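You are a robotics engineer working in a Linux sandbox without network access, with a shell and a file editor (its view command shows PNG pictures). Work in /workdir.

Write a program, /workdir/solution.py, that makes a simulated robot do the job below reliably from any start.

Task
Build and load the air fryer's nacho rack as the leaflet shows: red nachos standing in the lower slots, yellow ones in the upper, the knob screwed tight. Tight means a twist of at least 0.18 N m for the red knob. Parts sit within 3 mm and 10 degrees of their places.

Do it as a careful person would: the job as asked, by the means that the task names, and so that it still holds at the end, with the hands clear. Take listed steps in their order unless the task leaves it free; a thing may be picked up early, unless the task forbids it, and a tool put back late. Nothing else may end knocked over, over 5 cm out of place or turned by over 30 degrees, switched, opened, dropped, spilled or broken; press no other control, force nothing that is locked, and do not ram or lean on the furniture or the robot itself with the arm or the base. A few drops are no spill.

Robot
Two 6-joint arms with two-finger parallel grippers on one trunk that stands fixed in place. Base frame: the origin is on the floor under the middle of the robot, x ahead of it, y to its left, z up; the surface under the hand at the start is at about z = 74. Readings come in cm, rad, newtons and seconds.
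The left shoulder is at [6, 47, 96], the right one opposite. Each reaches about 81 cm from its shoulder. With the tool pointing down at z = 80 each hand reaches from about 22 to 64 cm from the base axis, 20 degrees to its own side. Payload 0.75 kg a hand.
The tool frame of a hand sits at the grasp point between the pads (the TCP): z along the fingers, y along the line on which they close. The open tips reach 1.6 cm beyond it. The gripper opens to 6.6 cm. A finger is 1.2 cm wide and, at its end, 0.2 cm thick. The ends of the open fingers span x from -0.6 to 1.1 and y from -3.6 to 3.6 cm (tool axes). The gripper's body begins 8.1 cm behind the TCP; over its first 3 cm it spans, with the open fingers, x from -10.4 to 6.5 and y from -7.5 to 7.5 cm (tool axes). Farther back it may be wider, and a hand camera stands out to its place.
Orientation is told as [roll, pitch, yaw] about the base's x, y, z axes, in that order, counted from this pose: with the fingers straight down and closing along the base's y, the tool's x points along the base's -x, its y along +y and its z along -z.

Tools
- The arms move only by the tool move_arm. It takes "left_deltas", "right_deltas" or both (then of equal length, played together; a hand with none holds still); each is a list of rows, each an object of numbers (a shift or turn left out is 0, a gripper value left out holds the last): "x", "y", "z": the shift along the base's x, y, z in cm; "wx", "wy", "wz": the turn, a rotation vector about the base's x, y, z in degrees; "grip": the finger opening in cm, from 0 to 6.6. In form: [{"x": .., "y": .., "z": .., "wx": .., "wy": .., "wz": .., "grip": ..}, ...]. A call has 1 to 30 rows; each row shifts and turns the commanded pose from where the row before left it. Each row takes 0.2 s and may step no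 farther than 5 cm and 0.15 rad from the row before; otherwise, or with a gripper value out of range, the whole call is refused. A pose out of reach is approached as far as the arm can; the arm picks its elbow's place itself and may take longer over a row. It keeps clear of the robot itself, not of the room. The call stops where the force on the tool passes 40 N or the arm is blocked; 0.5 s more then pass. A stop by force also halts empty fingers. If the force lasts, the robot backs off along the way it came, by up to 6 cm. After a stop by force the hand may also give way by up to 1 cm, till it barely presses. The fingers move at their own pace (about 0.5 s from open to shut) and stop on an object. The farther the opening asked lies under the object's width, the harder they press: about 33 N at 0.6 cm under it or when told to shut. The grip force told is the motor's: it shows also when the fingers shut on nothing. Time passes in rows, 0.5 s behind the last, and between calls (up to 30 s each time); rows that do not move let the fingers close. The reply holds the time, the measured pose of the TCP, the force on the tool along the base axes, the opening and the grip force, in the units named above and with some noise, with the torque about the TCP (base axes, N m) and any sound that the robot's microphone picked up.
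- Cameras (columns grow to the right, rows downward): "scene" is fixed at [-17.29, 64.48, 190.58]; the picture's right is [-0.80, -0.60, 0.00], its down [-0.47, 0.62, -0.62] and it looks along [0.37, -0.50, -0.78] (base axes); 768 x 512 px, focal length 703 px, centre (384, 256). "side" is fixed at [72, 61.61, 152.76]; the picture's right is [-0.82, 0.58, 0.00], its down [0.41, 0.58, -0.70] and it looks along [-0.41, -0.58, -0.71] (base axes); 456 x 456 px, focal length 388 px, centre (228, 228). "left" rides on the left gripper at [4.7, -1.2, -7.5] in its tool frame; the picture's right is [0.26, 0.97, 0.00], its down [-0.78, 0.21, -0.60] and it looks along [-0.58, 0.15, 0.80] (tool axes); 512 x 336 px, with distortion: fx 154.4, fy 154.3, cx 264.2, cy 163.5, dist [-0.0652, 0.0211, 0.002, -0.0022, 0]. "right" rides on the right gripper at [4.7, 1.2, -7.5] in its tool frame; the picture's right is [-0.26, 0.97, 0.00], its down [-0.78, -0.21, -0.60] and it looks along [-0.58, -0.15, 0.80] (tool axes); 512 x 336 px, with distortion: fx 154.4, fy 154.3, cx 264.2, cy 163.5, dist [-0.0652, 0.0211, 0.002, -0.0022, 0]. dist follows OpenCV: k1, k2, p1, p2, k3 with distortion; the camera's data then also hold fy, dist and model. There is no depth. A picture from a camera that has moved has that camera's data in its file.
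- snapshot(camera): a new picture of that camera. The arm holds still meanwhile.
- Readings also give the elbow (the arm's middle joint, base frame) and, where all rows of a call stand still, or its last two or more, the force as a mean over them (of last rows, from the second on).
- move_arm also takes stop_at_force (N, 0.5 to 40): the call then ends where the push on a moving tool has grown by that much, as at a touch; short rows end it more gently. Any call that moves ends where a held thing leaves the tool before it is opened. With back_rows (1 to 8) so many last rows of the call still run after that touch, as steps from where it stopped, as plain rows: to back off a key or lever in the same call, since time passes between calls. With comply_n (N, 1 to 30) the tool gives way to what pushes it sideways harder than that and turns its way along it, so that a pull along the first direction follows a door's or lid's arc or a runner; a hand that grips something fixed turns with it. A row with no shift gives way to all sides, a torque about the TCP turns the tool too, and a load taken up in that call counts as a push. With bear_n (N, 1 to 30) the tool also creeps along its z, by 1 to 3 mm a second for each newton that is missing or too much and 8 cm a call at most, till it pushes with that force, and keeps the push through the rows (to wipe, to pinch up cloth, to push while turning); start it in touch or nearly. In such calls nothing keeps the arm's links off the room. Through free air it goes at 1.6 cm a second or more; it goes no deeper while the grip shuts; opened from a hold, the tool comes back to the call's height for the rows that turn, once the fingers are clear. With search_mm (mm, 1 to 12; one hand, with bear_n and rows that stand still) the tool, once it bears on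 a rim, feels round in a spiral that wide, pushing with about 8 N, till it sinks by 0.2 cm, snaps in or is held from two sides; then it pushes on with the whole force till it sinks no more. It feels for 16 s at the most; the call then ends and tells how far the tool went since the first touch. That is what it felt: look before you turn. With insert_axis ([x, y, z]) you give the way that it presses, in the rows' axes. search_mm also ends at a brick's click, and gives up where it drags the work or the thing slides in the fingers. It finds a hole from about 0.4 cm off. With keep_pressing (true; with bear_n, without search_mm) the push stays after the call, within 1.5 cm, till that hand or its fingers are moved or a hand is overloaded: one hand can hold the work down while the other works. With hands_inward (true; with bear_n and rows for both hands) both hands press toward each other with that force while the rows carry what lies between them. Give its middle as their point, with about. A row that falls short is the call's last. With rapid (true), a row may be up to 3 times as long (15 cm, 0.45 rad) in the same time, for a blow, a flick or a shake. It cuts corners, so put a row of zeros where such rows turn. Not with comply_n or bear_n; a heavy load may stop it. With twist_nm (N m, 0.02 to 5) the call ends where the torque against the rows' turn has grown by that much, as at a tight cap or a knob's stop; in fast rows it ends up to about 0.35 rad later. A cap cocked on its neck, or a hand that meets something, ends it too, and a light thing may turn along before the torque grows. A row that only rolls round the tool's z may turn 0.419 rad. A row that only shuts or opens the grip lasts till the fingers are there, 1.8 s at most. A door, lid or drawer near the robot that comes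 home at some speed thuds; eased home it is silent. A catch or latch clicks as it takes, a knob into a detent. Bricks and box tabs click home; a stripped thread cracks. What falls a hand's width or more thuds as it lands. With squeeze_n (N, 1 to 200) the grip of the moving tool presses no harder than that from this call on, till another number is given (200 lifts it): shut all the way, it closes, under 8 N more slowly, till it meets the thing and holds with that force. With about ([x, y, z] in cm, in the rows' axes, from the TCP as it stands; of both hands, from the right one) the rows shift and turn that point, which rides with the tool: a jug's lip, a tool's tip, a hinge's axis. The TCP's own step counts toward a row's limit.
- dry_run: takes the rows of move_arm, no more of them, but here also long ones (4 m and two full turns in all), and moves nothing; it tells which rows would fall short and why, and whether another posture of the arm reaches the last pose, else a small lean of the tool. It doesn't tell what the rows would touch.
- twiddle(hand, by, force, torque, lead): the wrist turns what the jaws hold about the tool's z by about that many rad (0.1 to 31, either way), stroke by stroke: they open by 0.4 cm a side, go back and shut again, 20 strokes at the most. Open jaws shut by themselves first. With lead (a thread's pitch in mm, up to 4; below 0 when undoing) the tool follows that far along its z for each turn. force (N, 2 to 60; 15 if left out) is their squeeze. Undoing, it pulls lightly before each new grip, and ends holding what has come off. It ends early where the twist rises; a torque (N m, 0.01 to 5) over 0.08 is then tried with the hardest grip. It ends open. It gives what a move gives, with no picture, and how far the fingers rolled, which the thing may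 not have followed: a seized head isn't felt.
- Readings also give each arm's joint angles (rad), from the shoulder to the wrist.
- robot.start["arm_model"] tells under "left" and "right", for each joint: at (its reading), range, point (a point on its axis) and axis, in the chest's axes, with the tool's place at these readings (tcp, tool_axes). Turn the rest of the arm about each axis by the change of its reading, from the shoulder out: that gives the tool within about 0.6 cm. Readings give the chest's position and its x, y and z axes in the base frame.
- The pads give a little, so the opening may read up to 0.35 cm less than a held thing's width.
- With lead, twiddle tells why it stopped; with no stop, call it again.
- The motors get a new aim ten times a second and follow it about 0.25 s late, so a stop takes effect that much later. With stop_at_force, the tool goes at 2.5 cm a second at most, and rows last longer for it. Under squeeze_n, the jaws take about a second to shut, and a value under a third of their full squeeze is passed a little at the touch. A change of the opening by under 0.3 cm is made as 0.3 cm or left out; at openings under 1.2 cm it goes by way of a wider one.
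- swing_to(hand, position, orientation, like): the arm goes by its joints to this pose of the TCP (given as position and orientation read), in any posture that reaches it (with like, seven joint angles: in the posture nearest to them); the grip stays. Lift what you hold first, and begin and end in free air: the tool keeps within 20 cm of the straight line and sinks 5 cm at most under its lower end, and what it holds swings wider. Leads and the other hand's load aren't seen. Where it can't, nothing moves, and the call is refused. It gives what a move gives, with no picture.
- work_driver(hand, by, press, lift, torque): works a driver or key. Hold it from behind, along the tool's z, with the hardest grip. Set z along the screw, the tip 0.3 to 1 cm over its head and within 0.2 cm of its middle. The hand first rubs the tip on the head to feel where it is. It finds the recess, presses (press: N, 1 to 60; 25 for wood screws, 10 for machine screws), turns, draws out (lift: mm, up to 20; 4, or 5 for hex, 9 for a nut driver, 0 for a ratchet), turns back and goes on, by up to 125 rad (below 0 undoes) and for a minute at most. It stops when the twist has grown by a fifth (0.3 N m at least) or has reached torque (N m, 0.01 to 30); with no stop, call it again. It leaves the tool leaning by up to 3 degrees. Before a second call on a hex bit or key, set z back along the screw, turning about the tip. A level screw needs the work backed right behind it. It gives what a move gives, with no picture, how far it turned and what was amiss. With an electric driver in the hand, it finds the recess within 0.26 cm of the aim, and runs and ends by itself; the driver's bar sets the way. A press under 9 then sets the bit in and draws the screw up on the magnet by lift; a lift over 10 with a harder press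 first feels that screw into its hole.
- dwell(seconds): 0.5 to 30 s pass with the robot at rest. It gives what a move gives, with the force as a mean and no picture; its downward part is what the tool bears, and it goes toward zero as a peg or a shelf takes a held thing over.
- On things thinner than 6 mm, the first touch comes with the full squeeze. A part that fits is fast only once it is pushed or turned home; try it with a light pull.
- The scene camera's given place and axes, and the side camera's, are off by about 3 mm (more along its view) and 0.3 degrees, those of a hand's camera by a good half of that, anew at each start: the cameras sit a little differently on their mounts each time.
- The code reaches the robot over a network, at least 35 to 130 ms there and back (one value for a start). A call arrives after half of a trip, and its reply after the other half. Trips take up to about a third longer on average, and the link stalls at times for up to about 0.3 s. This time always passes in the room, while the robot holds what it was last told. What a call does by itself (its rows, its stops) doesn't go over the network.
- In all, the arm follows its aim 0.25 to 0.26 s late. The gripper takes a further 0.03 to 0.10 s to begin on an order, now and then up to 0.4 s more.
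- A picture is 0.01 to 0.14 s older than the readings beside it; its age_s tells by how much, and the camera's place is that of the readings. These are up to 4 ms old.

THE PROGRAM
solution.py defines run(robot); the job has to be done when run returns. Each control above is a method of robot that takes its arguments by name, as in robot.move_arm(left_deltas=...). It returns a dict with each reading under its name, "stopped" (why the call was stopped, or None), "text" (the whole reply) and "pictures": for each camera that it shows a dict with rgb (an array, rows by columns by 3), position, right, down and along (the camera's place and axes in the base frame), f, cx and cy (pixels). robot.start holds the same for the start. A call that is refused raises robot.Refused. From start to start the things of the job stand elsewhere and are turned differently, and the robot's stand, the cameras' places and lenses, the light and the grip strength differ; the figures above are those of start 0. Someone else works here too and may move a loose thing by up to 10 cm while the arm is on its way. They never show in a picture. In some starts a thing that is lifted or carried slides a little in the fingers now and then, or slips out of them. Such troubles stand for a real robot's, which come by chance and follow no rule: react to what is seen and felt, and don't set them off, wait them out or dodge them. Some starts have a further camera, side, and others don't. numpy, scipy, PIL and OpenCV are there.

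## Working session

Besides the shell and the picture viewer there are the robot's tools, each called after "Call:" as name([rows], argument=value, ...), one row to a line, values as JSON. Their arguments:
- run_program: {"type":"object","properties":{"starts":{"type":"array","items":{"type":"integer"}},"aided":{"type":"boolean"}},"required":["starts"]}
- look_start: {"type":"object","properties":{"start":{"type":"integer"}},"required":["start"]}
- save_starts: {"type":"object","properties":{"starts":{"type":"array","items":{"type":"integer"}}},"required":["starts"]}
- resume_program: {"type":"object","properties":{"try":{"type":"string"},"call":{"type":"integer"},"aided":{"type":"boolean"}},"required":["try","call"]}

Start 0 reads:
clock: 0.0
left_position: [33.01, 12.94, 105.99]
left_orientation: [0.009, 0.007, 0.0]
left_contact_force: [0.7, 0.2, 0.6]
left_wrist_torque: [0.07, 0.05, -0.02]
left_opening: 6.6
left_finger_force: 0.0
left_joint angles: [0.901, 0.272, 0.0, 1.21, 0.0, 1.672, 0.899]
left_elbow: [14.6, 36.2, 123.29]
right_position: [34.81, -23.24, 108.55]
right_orientation: [-0.009, 0.008, 0.0]
right_contact_force: [0.4, 0.5, -0.5]
right_wrist_torque: [-0.01, -0.05, 0.03]
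right_opening: 6.6
right_finger_force: 0.0
right_joint angles: [0.691, 0.059, 0.0, 1.414, 0.0, 1.681, 0.689]
right_elbow: [12.0, -42.09, 125.61]
chest position: [-0.02, -0.0, 95.99]
chest axes: [[1.0, 0.0, 0.0], [0.0, 1.0, 0.0], [0.0, 0.0, 1.0]]
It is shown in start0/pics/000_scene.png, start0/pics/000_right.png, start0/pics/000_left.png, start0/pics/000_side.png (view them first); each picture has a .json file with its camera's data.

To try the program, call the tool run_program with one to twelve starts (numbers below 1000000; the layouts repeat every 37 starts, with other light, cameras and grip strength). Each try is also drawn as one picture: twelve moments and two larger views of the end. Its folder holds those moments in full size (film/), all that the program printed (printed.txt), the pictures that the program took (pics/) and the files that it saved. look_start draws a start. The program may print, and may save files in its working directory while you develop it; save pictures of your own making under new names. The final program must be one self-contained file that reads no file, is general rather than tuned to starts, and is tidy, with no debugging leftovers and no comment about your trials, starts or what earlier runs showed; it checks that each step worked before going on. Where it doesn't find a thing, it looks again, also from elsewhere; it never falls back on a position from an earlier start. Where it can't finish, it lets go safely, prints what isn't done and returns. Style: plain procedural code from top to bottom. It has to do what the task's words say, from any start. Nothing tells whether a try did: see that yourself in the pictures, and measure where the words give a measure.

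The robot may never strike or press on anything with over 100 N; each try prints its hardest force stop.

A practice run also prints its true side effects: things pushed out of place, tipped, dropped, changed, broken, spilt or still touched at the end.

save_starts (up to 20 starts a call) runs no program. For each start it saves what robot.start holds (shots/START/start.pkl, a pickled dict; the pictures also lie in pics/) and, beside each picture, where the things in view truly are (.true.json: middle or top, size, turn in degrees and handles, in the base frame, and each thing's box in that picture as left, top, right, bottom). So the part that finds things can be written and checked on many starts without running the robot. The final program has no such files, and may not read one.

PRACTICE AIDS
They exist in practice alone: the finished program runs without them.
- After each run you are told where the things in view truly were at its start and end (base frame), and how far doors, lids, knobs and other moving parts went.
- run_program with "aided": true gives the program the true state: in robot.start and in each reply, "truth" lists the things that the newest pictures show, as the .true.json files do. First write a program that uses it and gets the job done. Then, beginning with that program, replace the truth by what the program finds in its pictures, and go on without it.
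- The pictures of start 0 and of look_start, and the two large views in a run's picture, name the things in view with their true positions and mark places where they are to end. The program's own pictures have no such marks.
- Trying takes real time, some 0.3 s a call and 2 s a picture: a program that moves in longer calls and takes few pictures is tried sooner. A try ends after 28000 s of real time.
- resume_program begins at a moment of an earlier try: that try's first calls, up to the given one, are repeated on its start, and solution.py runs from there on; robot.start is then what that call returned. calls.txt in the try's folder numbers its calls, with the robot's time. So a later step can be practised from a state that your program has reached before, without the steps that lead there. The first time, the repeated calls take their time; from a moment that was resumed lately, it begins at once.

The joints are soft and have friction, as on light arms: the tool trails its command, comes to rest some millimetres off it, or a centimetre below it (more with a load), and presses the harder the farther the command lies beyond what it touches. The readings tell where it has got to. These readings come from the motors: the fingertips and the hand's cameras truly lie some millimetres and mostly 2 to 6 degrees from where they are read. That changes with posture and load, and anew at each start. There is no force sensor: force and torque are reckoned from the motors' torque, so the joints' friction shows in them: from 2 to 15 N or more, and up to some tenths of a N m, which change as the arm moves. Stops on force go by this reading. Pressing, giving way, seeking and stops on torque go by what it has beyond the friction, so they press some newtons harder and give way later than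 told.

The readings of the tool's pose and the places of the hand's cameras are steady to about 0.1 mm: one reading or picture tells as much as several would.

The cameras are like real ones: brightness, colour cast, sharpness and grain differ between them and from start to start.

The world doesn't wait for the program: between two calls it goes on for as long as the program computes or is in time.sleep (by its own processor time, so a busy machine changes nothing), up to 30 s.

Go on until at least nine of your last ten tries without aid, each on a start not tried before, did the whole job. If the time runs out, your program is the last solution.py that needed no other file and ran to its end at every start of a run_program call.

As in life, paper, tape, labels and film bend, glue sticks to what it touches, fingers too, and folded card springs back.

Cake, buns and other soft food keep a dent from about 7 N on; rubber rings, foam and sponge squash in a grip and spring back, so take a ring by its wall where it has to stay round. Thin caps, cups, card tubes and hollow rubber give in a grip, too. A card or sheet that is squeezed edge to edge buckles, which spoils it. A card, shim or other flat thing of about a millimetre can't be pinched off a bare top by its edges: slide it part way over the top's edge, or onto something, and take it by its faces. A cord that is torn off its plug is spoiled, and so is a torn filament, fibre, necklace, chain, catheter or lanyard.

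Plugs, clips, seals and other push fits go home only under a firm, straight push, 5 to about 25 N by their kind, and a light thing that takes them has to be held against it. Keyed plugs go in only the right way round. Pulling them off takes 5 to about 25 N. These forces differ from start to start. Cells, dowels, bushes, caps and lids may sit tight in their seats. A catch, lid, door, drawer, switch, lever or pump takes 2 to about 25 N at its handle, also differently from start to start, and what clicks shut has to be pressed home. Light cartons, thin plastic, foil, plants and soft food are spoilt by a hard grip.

```bash
cd /workdir; ls -laR . | head -50; cat start0/pics/*.json; nproc; python3 -c "import cv2, scipy, numpy; print(cv2.__version__, scipy.__version__, numpy.__version__)"
```

```text
.:
total 16
drwxr-xr-x  4 agent agent 4096 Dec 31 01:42 .
drwxr-xr-x 22 root  root  4096 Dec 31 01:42 ..
drwxr-xr-x  2 agent agent 4096 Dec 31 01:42 pics
drwxr-xr-x  3 agent agent 4096 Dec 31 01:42 start0

./pics:
total 8
drwxr-xr-x 2 agent agent 4096 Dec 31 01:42 .
drwxr-xr-x 4 agent agent 4096 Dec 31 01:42 ..

./start0:
total 12
drwxr-xr-x 3 agent agent 4096 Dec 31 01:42 .
drwxr-xr-x 4 agent agent 4096 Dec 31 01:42 ..
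drwxr-xr-x 2 agent agent 4096 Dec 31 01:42 pics

./start0/pics:
total 1396
drwxr-xr-x 2 agent agent   4096 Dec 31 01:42 .
drwxr-xr-x 3 agent agent   4096 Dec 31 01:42 ..
-rw-r--r-- 1 agent agent    271 Jan  1  1970 000_left.json
-rw-r--r-- 1 agent agent 251638 Jan  1  1970 000_left.png
-rw-r--r-- 1 agent agent    275 Jan  1  1970 000_right.json
-rw-r--r-- 1 agent agent 243875 Jan  1  1970 000_right.png
-rw-r--r-- 1 agent agent    196 Jan  1  1970 000_scene.json
-rw-r--r-- 1 agent agent 592975 Jan  1  1970 000_scene.png
-rw-r--r-- 1 agent agent    195 Jan  1  1970 000_side.json
-rw-r--r-- 1 agent agent 308246 Jan  1  1970 000_side.png
{"position": [28.38, 11.72, 113.59], "right": [-0.256, 0.9667, 0.0098], "down": [0.78, 0.2004, 0.5929], "along": [0.5711, 0.1594, -0.8052], "f": 154.4, "cx": 264.2, "cy": 163.5, "fy": 154.3, "dist": [-0.0652, 0.0211, 0.002, -0.0022, 0], "model": "radial", "age_s": 0.027}{"position": [30.23, -21.99, 116.15], "right": [0.2553, 0.9669, -0.01], "down": [0.7805, -0.1999, 0.5923], "along": [0.5706, -0.1591, -0.8056], "f": 154.4, "cx": 264.2, "cy": 163.5, "fy": 154.3, "dist": [-0.0652, 0.0211, 0.002, -0.0022, 0], "model": "radial", "age_s": 0.036}{"position": [-17.29, 64.48, 190.58], "right": [-0.7983, -0.6023, 0.0], "down": [-0.4716, 0.625, -0.6221], "along": [0.3747, -0.4966, -0.7829], "f": 703.4, "cx": 384.0, "cy": 256.0, "age_s": 0.07}{"position": [72.0, 61.61, 152.76], "right": [-0.8175, 0.5759, 0.0], "down": [0.4092, 0.5809, -0.7037], "along": [-0.4052, -0.5752, -0.7105], "f": 388.1, "cx": 228.0, "cy": 228.0, "age_s": 0.087}2
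4.12.0 1.16.1 2.3.5
```

View /workdir/start0/pics/000_scene.png

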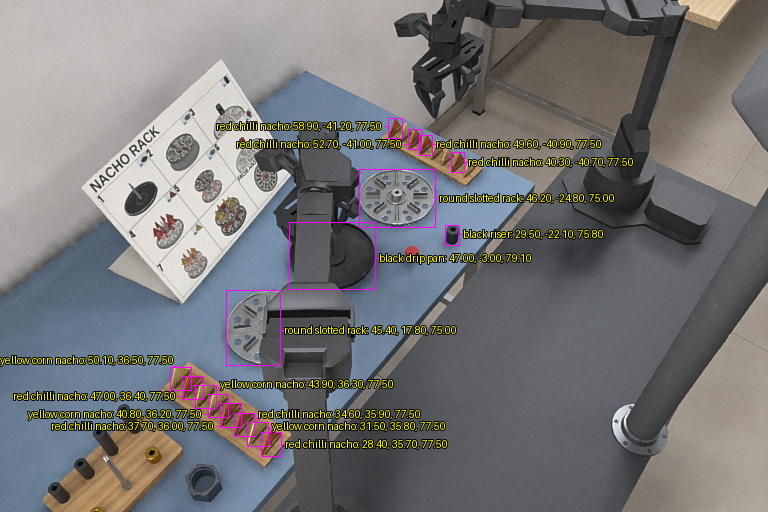

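View /workdir/start0/pics/000_right.png

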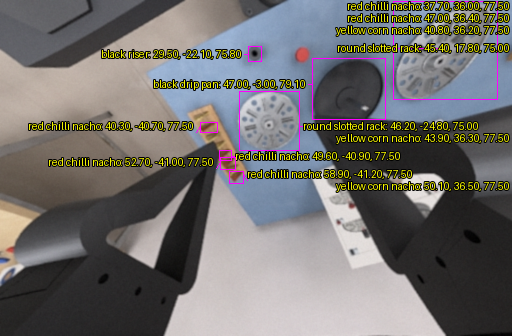

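View /workdir/start0/pics/000_left.png

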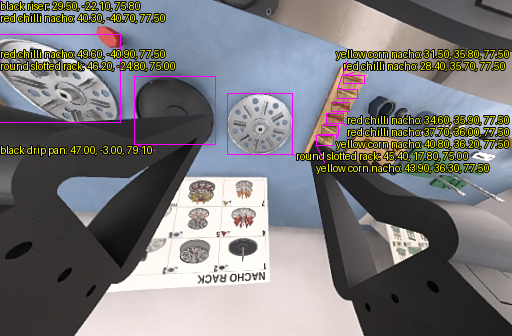

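View /workdir/start0/pics/000_side.png

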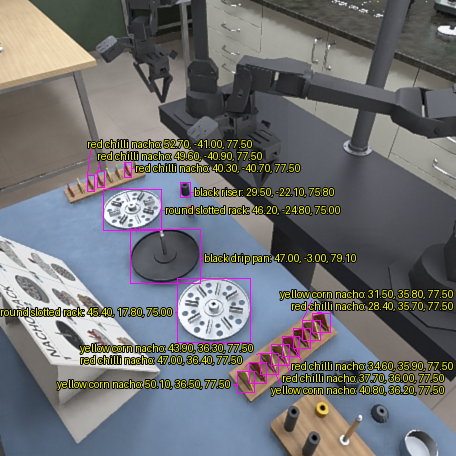

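Call:
save_starts(starts=[0,1,2,3,4,5,6,7,8,9,10,11,12,13,14,15,16,17,18,19])

```text
shots/0: start.pkl, pics/000_scene.true.json, pics/000_right.true.json, pics/000_left.true.json, pics/000_side.true.json
shots/1: start.pkl, pics/000_scene.true.json, pics/000_right.true.json, pics/000_left.true.json, pics/000_side.true.json
shots/2: start.pkl, pics/000_scene.true.json, pics/000_right.true.json, pics/000_left.true.json, pics/000_side.true.json
shots/3: start.pkl, pics/000_scene.true.json, pics/000_right.true.json, pics/000_left.true.json, pics/000_side.true.json
shots/4: start.pkl, pics/000_scene.true.json, pics/000_right.true.json, pics/000_left.true.json, pics/000_side.true.json
shots/5: start.pkl, pics/000_scene.true.json, pics/000_right.true.json, pics/000_left.true.json, pics/000_side.true.json
shots/6: start.pkl, pics/000_scene.true.json, pics/000_right.true.json, pics/000_left.true.json, pics/000_side.true.json
shots/7: start.pkl, pics/000_scene.true.json, pics/000_right.true.json, pics/000_left.true.json, pics/000_side.true.json
shots/8: start.pkl, pics/000_scene.true.json, pics/000_right.true.json, pics/000_left.true.json, pics/000_side.true.json
shots/9: start.pkl, pics/000_scene.true.json, pics/000_right.true.json, pics/000_left.true.json, pics/000_side.true.json
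shots/10: start.pkl, pics/000_scene.true.json, pics/000_right.true.json, pics/000_left.true.json, pics/000_side.true.json
shots/11: start.pkl, pics/000_scene.true.json, pics/000_right.true.json, pics/000_left.true.json, pics/000_side.true.json
shots/12: start.pkl, pics/000_scene.true.json, pics/000_right.true.json, pics/000_left.true.json, pics/000_side.true.json
shots/13: start.pkl, pics/000_scene.true.json, pics/000_right.true.json, pics/000_left.true.json, pics/000_side.true.json
shots/14: start.pkl, pics/000_scene.true.json, pics/000_right.true.json, pics/000_left.true.json, pics/000_side.true.json
shots/15: start.pkl, pics/000_scene.true.json, pics/000_right.true.json, pics/000_left.true.json, pics/000_side.true.json
shots/16: start.pkl, pics/000_scene.true.json, pics/000_right.true.json, pics/000_left.true.json, pics/000_side.true.json
shots/17: start.pkl, pics/000_scene.true.json, pics/000_right.true.json, pics/000_left.true.json, pics/000_side.true.json
shots/18: start.pkl, pics/000_scene.true.json, pics/000_right.true.json, pics/000_left.true.json, pics/000_side.true.json
shots/19: start.pkl, pics/000_scene.true.json, pics/000_right.true.json, pics/000_left.true.json, pics/000_side.true.json
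```

```bash
cd /workdir; ls -R shots/0; python3 -c "
import json,pickle
for c in ['scene','side','left','right']:
    print(c)
    d=json.load(open(f'shots/0/pics/000_{c}.true.json'))
    if isinstance(d,dict):
        for k,v in d.items():
            if isinstance(v,list):
                for t in v: print(k,t)
            else: print(k,v)
    else:
        for t in d: print(t)
s=pickle.load(open('shots/0/start.pkl','rb'))
for k,v in s.items():
    if k!='pictures': print(k,v)
"
```

```text
shots/0:
pics
start.pkl

shots/0/pics:
000_left.json
000_left.png
000_left.true.json
000_right.json
000_right.png
000_right.true.json
000_scene.json
000_scene.png
000_scene.true.json
000_side.json
000_side.png
000_side.true.json
scene
time_s 0.0
things {'name': 'black drip pan', 'centre': [47.0, -3.0, 79.1], 'size': [18.0, 18.0, 10.1], 'yaw': -90.0, 'tilt': 0, 'foot_top_z': [74.0, 84.1], 'box': [289, 222, 375, 289]}
things {'name': 'round slotted rack', 'centre': [45.4, 17.8, 75.0], 'size': [17.0, 16.9, 2.1], 'yaw': -90.0, 'tilt': 0, 'foot_top_z': [74.0, 76.1], 'box': [226, 290, 280, 365]}
things {'name': 'round slotted rack', 'centre': [46.2, -24.8, 75.0], 'size': [17.0, 16.9, 2.1], 'yaw': 82.0, 'tilt': 0, 'foot_top_z': [74.0, 76.1], 'box': [359, 169, 435, 227]}
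things {'name': 'black riser', 'centre': [29.5, -22.1, 75.8], 'size': [2.7, 2.7, 3.6], 'yaw': -97.0, 'tilt': 0, 'foot_top_z': [74.0, 77.6], 'box': [445, 225, 459, 245]}
things {'name': 'red chilli nacho', 'centre': [28.4, 35.7, 77.5], 'size': [5.2, 0.3, 4.5], 'yaw': -88.0, 'tilt': 0, 'foot_top_z': [75.2, 79.7], 'box': [261, 432, 281, 456]}
things {'name': 'red chilli nacho', 'centre': [34.6, 35.9, 77.5], 'size': [5.2, 0.3, 4.5], 'yaw': -88.0, 'tilt': 0, 'foot_top_z': [75.2, 79.7], 'box': [234, 413, 254, 436]}
things {'name': 'red chilli nacho', 'centre': [37.7, 36.0, 77.5], 'size': [5.2, 0.3, 4.5], 'yaw': -88.0, 'tilt': 0, 'foot_top_z': [75.2, 79.7], 'box': [220, 403, 241, 427]}
things {'name': 'red chilli nacho', 'centre': [47.0, 36.4, 77.5], 'size': [5.2, 0.3, 4.5], 'yaw': -88.0, 'tilt': 0, 'foot_top_z': [75.2, 79.7], 'box': [182, 376, 203, 399]}
things {'name': 'red chilli nacho', 'centre': [40.3, -40.7, 77.5], 'size': [5.2, 0.3, 4.5], 'yaw': -92.0, 'tilt': 0, 'foot_top_z': [75.2, 79.7], 'box': [451, 152, 464, 172]}
things {'name': 'red chilli nacho', 'centre': [49.6, -40.9, 77.5], 'size': [5.2, 0.3, 4.5], 'yaw': -92.0, 'tilt': 0, 'foot_top_z': [75.2, 79.7], 'box': [419, 135, 432, 155]}
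things {'name': 'red chilli nacho', 'centre': [52.7, -41.0, 77.5], 'size': [5.2, 0.3, 4.5], 'yaw': -92.0, 'tilt': 0, 'foot_top_z': [75.2, 79.7], 'box': [408, 129, 421, 149]}
things {'name': 'red chilli nacho', 'centre': [58.9, -41.2, 77.5], 'size': [5.2, 0.3, 4.5], 'yaw': -92.0, 'tilt': 0, 'foot_top_z': [75.2, 79.7], 'box': [388, 118, 402, 138]}
things {'name': 'yellow corn nacho', 'centre': [31.5, 35.8, 77.5], 'size': [5.2, 0.3, 4.5], 'yaw': -88.0, 'tilt': 0, 'foot_top_z': [75.2, 79.7], 'box': [247, 422, 268, 446]}
things {'name': 'yellow corn nacho', 'centre': [40.8, 36.2, 77.5], 'size': [5.2, 0.3, 4.5], 'yaw': -88.0, 'tilt': 0, 'foot_top_z': [75.2, 79.7], 'box': [208, 394, 228, 417]}
things {'name': 'yellow corn nacho', 'centre': [43.9, 36.3, 77.5], 'size': [5.2, 0.3, 4.5], 'yaw': -88.0, 'tilt': 0, 'foot_top_z': [75.2, 79.7], 'box': [195, 385, 216, 408]}
things {'name': 'yellow corn nacho', 'centre': [50.1, 36.5, 77.5], 'size': [5.2, 0.3, 4.5], 'yaw': -88.0, 'tilt': 0, 'foot_top_z': [75.2, 79.7], 'box': [170, 367, 191, 390]}
side
time_s 0.0
things {'name': 'black drip pan', 'centre': [47.0, -3.0, 79.1], 'size': [18.0, 18.0, 10.1], 'yaw': -90.0, 'tilt': 0, 'foot_top_z': [74.0, 84.1], 'box': [130, 229, 200, 283]}
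things {'name': 'round slotted rack', 'centre': [45.4, 17.8, 75.0], 'size': [17.0, 16.9, 2.1], 'yaw': -90.0, 'tilt': 0, 'foot_top_z': [74.0, 76.1], 'box': [177, 278, 250, 342]}
things {'name': 'round slotted rack', 'centre': [46.2, -24.8, 75.0], 'size': [17.0, 16.9, 2.1], 'yaw': 82.0, 'tilt': 0, 'foot_top_z': [74.0, 76.1], 'box': [103, 189, 161, 230]}
things {'name': 'black riser', 'centre': [29.5, -22.1, 75.8], 'size': [2.7, 2.7, 3.6], 'yaw': -97.0, 'tilt': 0, 'foot_top_z': [74.0, 77.6], 'box': [180, 182, 190, 197]}
things {'name': 'red chilli nacho', 'centre': [28.4, 35.7, 77.5], 'size': [5.2, 0.3, 4.5], 'yaw': -88.0, 'tilt': 0, 'foot_top_z': [75.2, 79.7], 'box': [312, 313, 330, 332]}
things {'name': 'red chilli nacho', 'centre': [34.6, 35.9, 77.5], 'size': [5.2, 0.3, 4.5], 'yaw': -88.0, 'tilt': 0, 'foot_top_z': [75.2, 79.7], 'box': [293, 328, 310, 348]}
things {'name': 'red chilli nacho', 'centre': [37.7, 36.0, 77.5], 'size': [5.2, 0.3, 4.5], 'yaw': -88.0, 'tilt': 0, 'foot_top_z': [75.2, 79.7], 'box': [282, 336, 299, 356]}
things {'name': 'red chilli nacho', 'centre': [47.0, 36.4, 77.5], 'size': [5.2, 0.3, 4.5], 'yaw': -88.0, 'tilt': 0, 'foot_top_z': [75.2, 79.7], 'box': [249, 362, 266, 383]}
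things {'name': 'red chilli nacho', 'centre': [40.3, -40.7, 77.5], 'size': [5.2, 0.3, 4.5], 'yaw': -92.0, 'tilt': 0, 'foot_top_z': [75.2, 79.7], 'box': [124, 162, 131, 177]}
things {'name': 'red chilli nacho', 'centre': [49.6, -40.9, 77.5], 'size': [5.2, 0.3, 4.5], 'yaw': -92.0, 'tilt': 0, 'foot_top_z': [75.2, 79.7], 'box': [97, 171, 104, 187]}
things {'name': 'red chilli nacho', 'centre': [52.7, -41.0, 77.5], 'size': [5.2, 0.3, 4.5], 'yaw': -92.0, 'tilt': 0, 'foot_top_z': [75.2, 79.7], 'box': [87, 175, 94, 191]}
things {'name': 'red chilli nacho', 'centre': [58.9, -41.2, 77.5], 'size': [5.2, 0.3, 4.5], 'yaw': -92.0, 'tilt': 0, 'foot_top_z': [75.2, 79.7]}
things {'name': 'yellow corn nacho', 'centre': [31.5, 35.8, 77.5], 'size': [5.2, 0.3, 4.5], 'yaw': -88.0, 'tilt': 0, 'foot_top_z': [75.2, 79.7], 'box': [302, 320, 320, 340]}
things {'name': 'yellow corn nacho', 'centre': [40.8, 36.2, 77.5], 'size': [5.2, 0.3, 4.5], 'yaw': -88.0, 'tilt': 0, 'foot_top_z': [75.2, 79.7], 'box': [271, 344, 289, 365]}
things {'name': 'yellow corn nacho', 'centre': [43.9, 36.3, 77.5], 'size': [5.2, 0.3, 4.5], 'yaw': -88.0, 'tilt': 0, 'foot_top_z': [75.2, 79.7], 'box': [260, 353, 278, 374]}
things {'name': 'yellow corn nacho', 'centre': [50.1, 36.5, 77.5], 'size': [5.2, 0.3, 4.5], 'yaw': -88.0, 'tilt': 0, 'foot_top_z': [75.2, 79.7], 'box': [237, 371, 254, 392]}
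left
time_s 0.0
things {'name': 'black drip pan', 'centre': [47.0, -3.0, 79.1], 'size': [18.0, 18.0, 10.1], 'yaw': -90.0, 'tilt': 0, 'foot_top_z': [74.0, 84.1], 'box': [134, 76, 215, 144]}
things {'name': 'round slotted rack', 'centre': [45.4, 17.8, 75.0], 'size': [17.0, 16.9, 2.1], 'yaw': -90.0, 'tilt': 0, 'foot_top_z': [74.0, 76.1], 'box': [227, 93, 292, 154]}
things {'name': 'round slotted rack', 'centre': [46.2, -24.8, 75.0], 'size': [17.0, 16.9, 2.1], 'yaw': 82.0, 'tilt': 0, 'foot_top_z': [74.0, 76.1], 'box': [-12, 34, 120, 122]}
things {'name': 'black riser', 'centre': [29.5, -22.1, 75.8], 'size': [2.7, 2.7, 3.6], 'yaw': -97.0, 'tilt': 0, 'foot_top_z': [74.0, 77.6], 'box': [-67, -82, 41, -7]}
things {'name': 'red chilli nacho', 'centre': [28.4, 35.7, 77.5], 'size': [5.2, 0.3, 4.5], 'yaw': -88.0, 'tilt': 0, 'foot_top_z': [75.2, 79.7], 'box': [343, 75, 364, 83]}
things {'name': 'red chilli nacho', 'centre': [34.6, 35.9, 77.5], 'size': [5.2, 0.3, 4.5], 'yaw': -88.0, 'tilt': 0, 'foot_top_z': [75.2, 79.7], 'box': [331, 102, 349, 111]}
things {'name': 'red chilli nacho', 'centre': [37.7, 36.0, 77.5], 'size': [5.2, 0.3, 4.5], 'yaw': -88.0, 'tilt': 0, 'foot_top_z': [75.2, 79.7], 'box': [326, 113, 343, 123]}
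things {'name': 'red chilli nacho', 'centre': [47.0, 36.4, 77.5], 'size': [5.2, 0.3, 4.5], 'yaw': -88.0, 'tilt': 0, 'foot_top_z': [75.2, 79.7]}
things {'name': 'red chilli nacho', 'centre': [40.3, -40.7, 77.5], 'size': [5.2, 0.3, 4.5], 'yaw': -92.0, 'tilt': 0, 'foot_top_z': [75.2, 79.7], 'box': [-187, -10, -127, 11]}
things {'name': 'red chilli nacho', 'centre': [49.6, -40.9, 77.5], 'size': [5.2, 0.3, 4.5], 'yaw': -92.0, 'tilt': 0, 'foot_top_z': [75.2, 79.7], 'box': [-132, 72, -25, 94]}
things {'name': 'red chilli nacho', 'centre': [52.7, -41.0, 77.5], 'size': [5.2, 0.3, 4.5], 'yaw': -92.0, 'tilt': 0, 'foot_top_z': [75.2, 79.7]}
things {'name': 'red chilli nacho', 'centre': [58.9, -41.2, 77.5], 'size': [5.2, 0.3, 4.5], 'yaw': -92.0, 'tilt': 0, 'foot_top_z': [75.2, 79.7]}
things {'name': 'yellow corn nacho', 'centre': [31.5, 35.8, 77.5], 'size': [5.2, 0.3, 4.5], 'yaw': -88.0, 'tilt': 0, 'foot_top_z': [75.2, 79.7], 'box': [337, 89, 357, 98]}
things {'name': 'yellow corn nacho', 'centre': [40.8, 36.2, 77.5], 'size': [5.2, 0.3, 4.5], 'yaw': -88.0, 'tilt': 0, 'foot_top_z': [75.2, 79.7], 'box': [321, 125, 338, 134]}
things {'name': 'yellow corn nacho', 'centre': [43.9, 36.3, 77.5], 'size': [5.2, 0.3, 4.5], 'yaw': -88.0, 'tilt': 0, 'foot_top_z': [75.2, 79.7], 'box': [316, 135, 333, 145]}
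things {'name': 'yellow corn nacho', 'centre': [50.1, 36.5, 77.5], 'size': [5.2, 0.3, 4.5], 'yaw': -88.0, 'tilt': 0, 'foot_top_z': [75.2, 79.7]}
right
time_s 0.0
things {'name': 'black drip pan', 'centre': [47.0, -3.0, 79.1], 'size': [18.0, 18.0, 10.1], 'yaw': -90.0, 'tilt': 0, 'foot_top_z': [74.0, 84.1], 'box': [312, 58, 385, 119]}
things {'name': 'round slotted rack', 'centre': [45.4, 17.8, 75.0], 'size': [17.0, 16.9, 2.1], 'yaw': -90.0, 'tilt': 0, 'foot_top_z': [74.0, 76.1], 'box': [393, 1, 497, 99]}
things {'name': 'round slotted rack', 'centre': [46.2, -24.8, 75.0], 'size': [17.0, 16.9, 2.1], 'yaw': 82.0, 'tilt': 0, 'foot_top_z': [74.0, 76.1], 'box': [239, 91, 299, 150]}
things {'name': 'black riser', 'centre': [29.5, -22.1, 75.8], 'size': [2.7, 2.7, 3.6], 'yaw': -97.0, 'tilt': 0, 'foot_top_z': [74.0, 77.6], 'box': [248, 46, 261, 61]}
things {'name': 'red chilli nacho', 'centre': [28.4, 35.7, 77.5], 'size': [5.2, 0.3, 4.5], 'yaw': -88.0, 'tilt': 0, 'foot_top_z': [75.2, 79.7]}
things {'name': 'red chilli nacho', 'centre': [34.6, 35.9, 77.5], 'size': [5.2, 0.3, 4.5], 'yaw': -88.0, 'tilt': 0, 'foot_top_z': [75.2, 79.7]}
things {'name': 'red chilli nacho', 'centre': [37.7, 36.0, 77.5], 'size': [5.2, 0.3, 4.5], 'yaw': -88.0, 'tilt': 0, 'foot_top_z': [75.2, 79.7], 'box': [637, -163, 785, -79]}
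things {'name': 'red chilli nacho', 'centre': [47.0, 36.4, 77.5], 'size': [5.2, 0.3, 4.5], 'yaw': -88.0, 'tilt': 0, 'foot_top_z': [75.2, 79.7], 'box': [544, -13, 659, 28]}
things {'name': 'red chilli nacho', 'centre': [40.3, -40.7, 77.5], 'size': [5.2, 0.3, 4.5], 'yaw': -92.0, 'tilt': 0, 'foot_top_z': [75.2, 79.7], 'box': [200, 122, 217, 132]}
things {'name': 'red chilli nacho', 'centre': [49.6, -40.9, 77.5], 'size': [5.2, 0.3, 4.5], 'yaw': -92.0, 'tilt': 0, 'foot_top_z': [75.2, 79.7], 'box': [219, 150, 231, 160]}
things {'name': 'red chilli nacho', 'centre': [52.7, -41.0, 77.5], 'size': [5.2, 0.3, 4.5], 'yaw': -92.0, 'tilt': 0, 'foot_top_z': [75.2, 79.7], 'box': [220, 157, 235, 169]}
things {'name': 'red chilli nacho', 'centre': [58.9, -41.2, 77.5], 'size': [5.2, 0.3, 4.5], 'yaw': -92.0, 'tilt': 0, 'foot_top_z': [75.2, 79.7], 'box': [229, 171, 243, 183]}
things {'name': 'yellow corn nacho', 'centre': [31.5, 35.8, 77.5], 'size': [5.2, 0.3, 4.5], 'yaw': -88.0, 'tilt': 0, 'foot_top_z': [75.2, 79.7]}
things {'name': 'yellow corn nacho', 'centre': [40.8, 36.2, 77.5], 'size': [5.2, 0.3, 4.5], 'yaw': -88.0, 'tilt': 0, 'foot_top_z': [75.2, 79.7], 'box': [595, -108, 754, -32]}
things {'name': 'yellow corn nacho', 'centre': [43.9, 36.3, 77.5], 'size': [5.2, 0.3, 4.5], 'yaw': -88.0, 'tilt': 0, 'foot_top_z': [75.2, 79.7], 'box': [567, -57, 716, 1]}
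things {'name': 'yellow corn nacho', 'centre': [50.1, 36.5, 77.5], 'size': [5.2, 0.3, 4.5], 'yaw': -88.0, 'tilt': 0, 'foot_top_z': [75.2, 79.7], 'box': [529, 18, 621, 49]}
stopped None
text clock: 0.0
left_position: [33.01, 12.94, 105.99]
left_orientation: [0.009, 0.007, 0.0]
left_contact_force: [0.7, 0.2, 0.6]
left_wrist_torque: [0.07, 0.05, -0.02]
left_opening: 6.6
left_finger_force: 0.0
left_joint angles: [0.901, 0.272, 0.0, 1.21, 0.0, 1.672, 0.899]
left_elbow: [14.6, 36.2, 123.29]
right_position: [34.81, -23.24, 108.55]
right_orientation: [-0.009, 0.008, 0.0]
right_contact_force: [0.4, 0.5, -0.5]
right_wrist_torque: [-0.01, -0.05, 0.03]
right_opening: 6.6
right_finger_force: 0.0
right_joint angles: [0.691, 0.059, 0.0, 1.414, 0.0, 1.681, 0.689]
right_elbow: [12.0, -42.09, 125.61]
chest position: [-0.02, -0.0, 95.99]
chest axes: [[1.0, 0.0, 0.0], [0.0, 1.0, 0.0], [0.0, 0.0, 1.0]]
clock 0.0
left_position [33.01, 12.94, 105.99]
left_orientation [0.009, 0.007, 0.0]
left_contact_force [0.7, 0.2, 0.6]
left_wrist_torque [0.07, 0.05, -0.02]
left_opening 6.6
left_finger_force 0.0
left_joint angles [0.901, 0.272, 0.0, 1.21, 0.0, 1.672, 0.899]
left_elbow [14.6, 36.2, 123.29]
right_position [34.81, -23.24, 108.55]
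right_orientation [-0.009, 0.008, 0.0]
right_contact_force [0.4, 0.5, -0.5]
right_wrist_torque [-0.01, -0.05, 0.03]
right_opening 6.6
right_finger_force 0.0
right_joint angles [0.691, 0.059, 0.0, 1.414, 0.0, 1.681, 0.689]
right_elbow [12.0, -42.09, 125.61]
chest position [-0.02, -0.0, 95.99]
chest axes [[1.0, 0.0, 0.0], [0.0, 1.0, 0.0], [0.0, 0.0, 1.0]]
arm_model {'left': {'at': [0.89989, 0.27262, 0.0, 1.20882, 0.00087, 1.67168, 0.89902], 'range': [[-3.05433, 3.05433], [-1.81514, 1.22173], [0.0, 0.0], [0.03491, 3.10669], [-3.05433, 3.05433], [-1.8326, 2.19911], [-3.05433, 3.05433]], 'point': [[6.0, 47.0, -4.8], [6.0, 47.0, 0.0], [6.0, 47.0, 0.0], [14.59, 36.18, 27.29], [26.97, 20.58, 29.07], [33.17, 12.78, 29.97], [33.08, 12.87, 19.49]], 'axis': [[0.0, 0.0, -1.0], [0.7832, 0.6218, 0.0], [0.0, 0.0, 0.0], [0.7832, 0.6218, 0.0], [-0.6193, 0.7801, -0.0892], [0.7833, 0.6217, -0.0008], [0.0079, -0.0086, 0.9999]], 'slides': [False, False, False, False, False, False, False], 'tcp': [33.02, 12.95, 9.99], 'tool_axes': [[-1.0, 0.0001, 0.0071], [0.0001, 1.0, 0.0086], [-0.0071, 0.0086, -0.9999]]}, 'right': {'at': [0.69045, 0.05986, 0.0, 1.41284, -0.00017, 1.68128, 0.68871], 'range': [[-3.05433, 3.05433], [-1.81514, 1.22173], [0.0, 0.0], [0.03491, 3.10669], [-3.05433, 3.05433], [-1.8326, 2.19911], [-3.05433, 3.05433]], 'point': [[6.0, -47.0, -4.81], [6.0, -47.0, 0.0], [6.0, -47.0, 0.0], [11.97, -42.07, 29.59], [27.31, -29.39, 31.55], [34.98, -23.06, 32.53], [34.88, -23.14, 22.06]], 'axis': [[0.0, 0.0, 1.0], [-0.6369, 0.7709, 0.0], [0.0, 0.0, 0.0], [-0.6369, 0.7709, 0.0], [0.7672, 0.6338, 0.098], [-0.6369, 0.771, -0.0002], [-0.0093, -0.008, -0.9999]], 'slides': [False, False, False, False, False, False, False], 'tcp': [34.8, -23.22, 12.56], 'tool_axes': [[-1.0, -0.0008, 0.0085], [-0.0009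, 1.0, -0.008], [-0.0085, -0.008, -0.9999]]}}
```

Call:
save_starts(starts=[20,21,22,23,24,25,26,27,28,29,30,31,32,33,34,35,36])

```text
shots/20: start.pkl, pics/000_scene.true.json, pics/000_right.true.json, pics/000_left.true.json, pics/000_side.true.json
shots/21: start.pkl, pics/000_scene.true.json, pics/000_right.true.json, pics/000_left.true.json, pics/000_side.true.json
shots/22: start.pkl, pics/000_scene.true.json, pics/000_right.true.json, pics/000_left.true.json, pics/000_side.true.json
shots/23: start.pkl, pics/000_scene.true.json, pics/000_right.true.json, pics/000_left.true.json, pics/000_side.true.json
shots/24: start.pkl, pics/000_scene.true.json, pics/000_right.true.json, pics/000_left.true.json, pics/000_side.true.json
shots/25: start.pkl, pics/000_scene.true.json, pics/000_right.true.json, pics/000_left.true.json, pics/000_side.true.json
shots/26: start.pkl, pics/000_scene.true.json, pics/000_right.true.json, pics/000_left.true.json, pics/000_side.true.json
shots/27: start.pkl, pics/000_scene.true.json, pics/000_right.true.json, pics/000_left.true.json, pics/000_side.true.json
shots/28: start.pkl, pics/000_scene.true.json, pics/000_right.true.json, pics/000_left.true.json, pics/000_side.true.json
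shots/29: start.pkl, pics/000_scene.true.json, pics/000_right.true.json, pics/000_left.true.json, pics/000_side.true.json
shots/30: start.pkl, pics/000_scene.true.json, pics/000_right.true.json, pics/000_left.true.json, pics/000_side.true.json
shots/31: start.pkl, pics/000_scene.true.json, pics/000_right.true.json, pics/000_left.true.json, pics/000_side.true.json
shots/32: start.pkl, pics/000_scene.true.json, pics/000_right.true.json, pics/000_left.true.json, pics/000_side.true.json
shots/33: start.pkl, pics/000_scene.true.json, pics/000_right.true.json, pics/000_left.true.json, pics/000_side.true.json
shots/34: start.pkl, pics/000_scene.true.json, pics/000_right.true.json, pics/000_left.true.json, pics/000_side.true.json
shots/35: start.pkl, pics/000_scene.true.json, pics/000_right.true.json, pics/000_left.true.json, pics/000_side.true.json
shots/36: start.pkl, pics/000_scene.true.json, pics/000_right.true.json, pics/000_left.true.json, pics/000_side.true.json
```

```bash
cd /workdir; mkdir -p tmp; cat > tmp/v1.py <<'E'
import pickle,cv2,numpy as np
s=pickle.load(open('shots/0/start.pkl','rb'))
for k,p in s['pictures'].items():
    print(k,{a:b for a,b in p.items() if a!='rgb'})
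im=s['pictures']['scene']['rgb']
cv2.imwrite('tmp/a.png',cv2.resize(im[40:310,70:320,::-1],None,fx=4,fy=4,interpolation=cv2.INTER_CUBIC))
cv2.imwrite('tmp/b.png',cv2.resize(im[90:500,130:540,::-1],None,fx=2.6,fy=2.6,interpolation=cv2.INTER_CUBIC))
E
python3 tmp/v1.py
```

```text
scene {'position': array([-17.29,  64.48, 190.58]), 'right': array([-0.7983, -0.6023,  0.    ]), 'down': array([-0.4716,  0.625 , -0.6221]), 'along': array([ 0.3747, -0.4966, -0.7829]), 'f': 703.4, 'cx': 384.0, 'cy': 256.0, 'age_s': 0.07}
right {'position': array([ 30.23, -21.99, 116.15]), 'right': array([ 0.2553,  0.9669, -0.01  ]), 'down': array([ 0.7805, -0.1999,  0.5923]), 'along': array([ 0.5706, -0.1591, -0.8056]), 'f': 154.4, 'cx': 264.2, 'cy': 163.5, 'fy': 154.3, 'dist': array([-0.0652,  0.0211,  0.002 , -0.0022,  0.    ]), 'model': 'radial', 'age_s': 0.036}
left {'position': array([ 28.38,  11.72, 113.59]), 'right': array([-0.256 ,  0.9667,  0.0098]), 'down': array([0.78  , 0.2004, 0.5929]), 'along': array([ 0.5711,  0.1594, -0.8052]), 'f': 154.4, 'cx': 264.2, 'cy': 163.5, 'fy': 154.3, 'dist': array([-0.0652,  0.0211,  0.002 , -0.0022,  0.    ]), 'model': 'radial', 'age_s': 0.027}
side {'position': array([ 72.  ,  61.61, 152.76]), 'right': array([-0.8175,  0.5759,  0.    ]), 'down': array([ 0.4092,  0.5809, -0.7037]), 'along': array([-0.4052, -0.5752, -0.7105]), 'f': 388.1, 'cx': 228.0, 'cy': 228.0, 'age_s': 0.087}
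```

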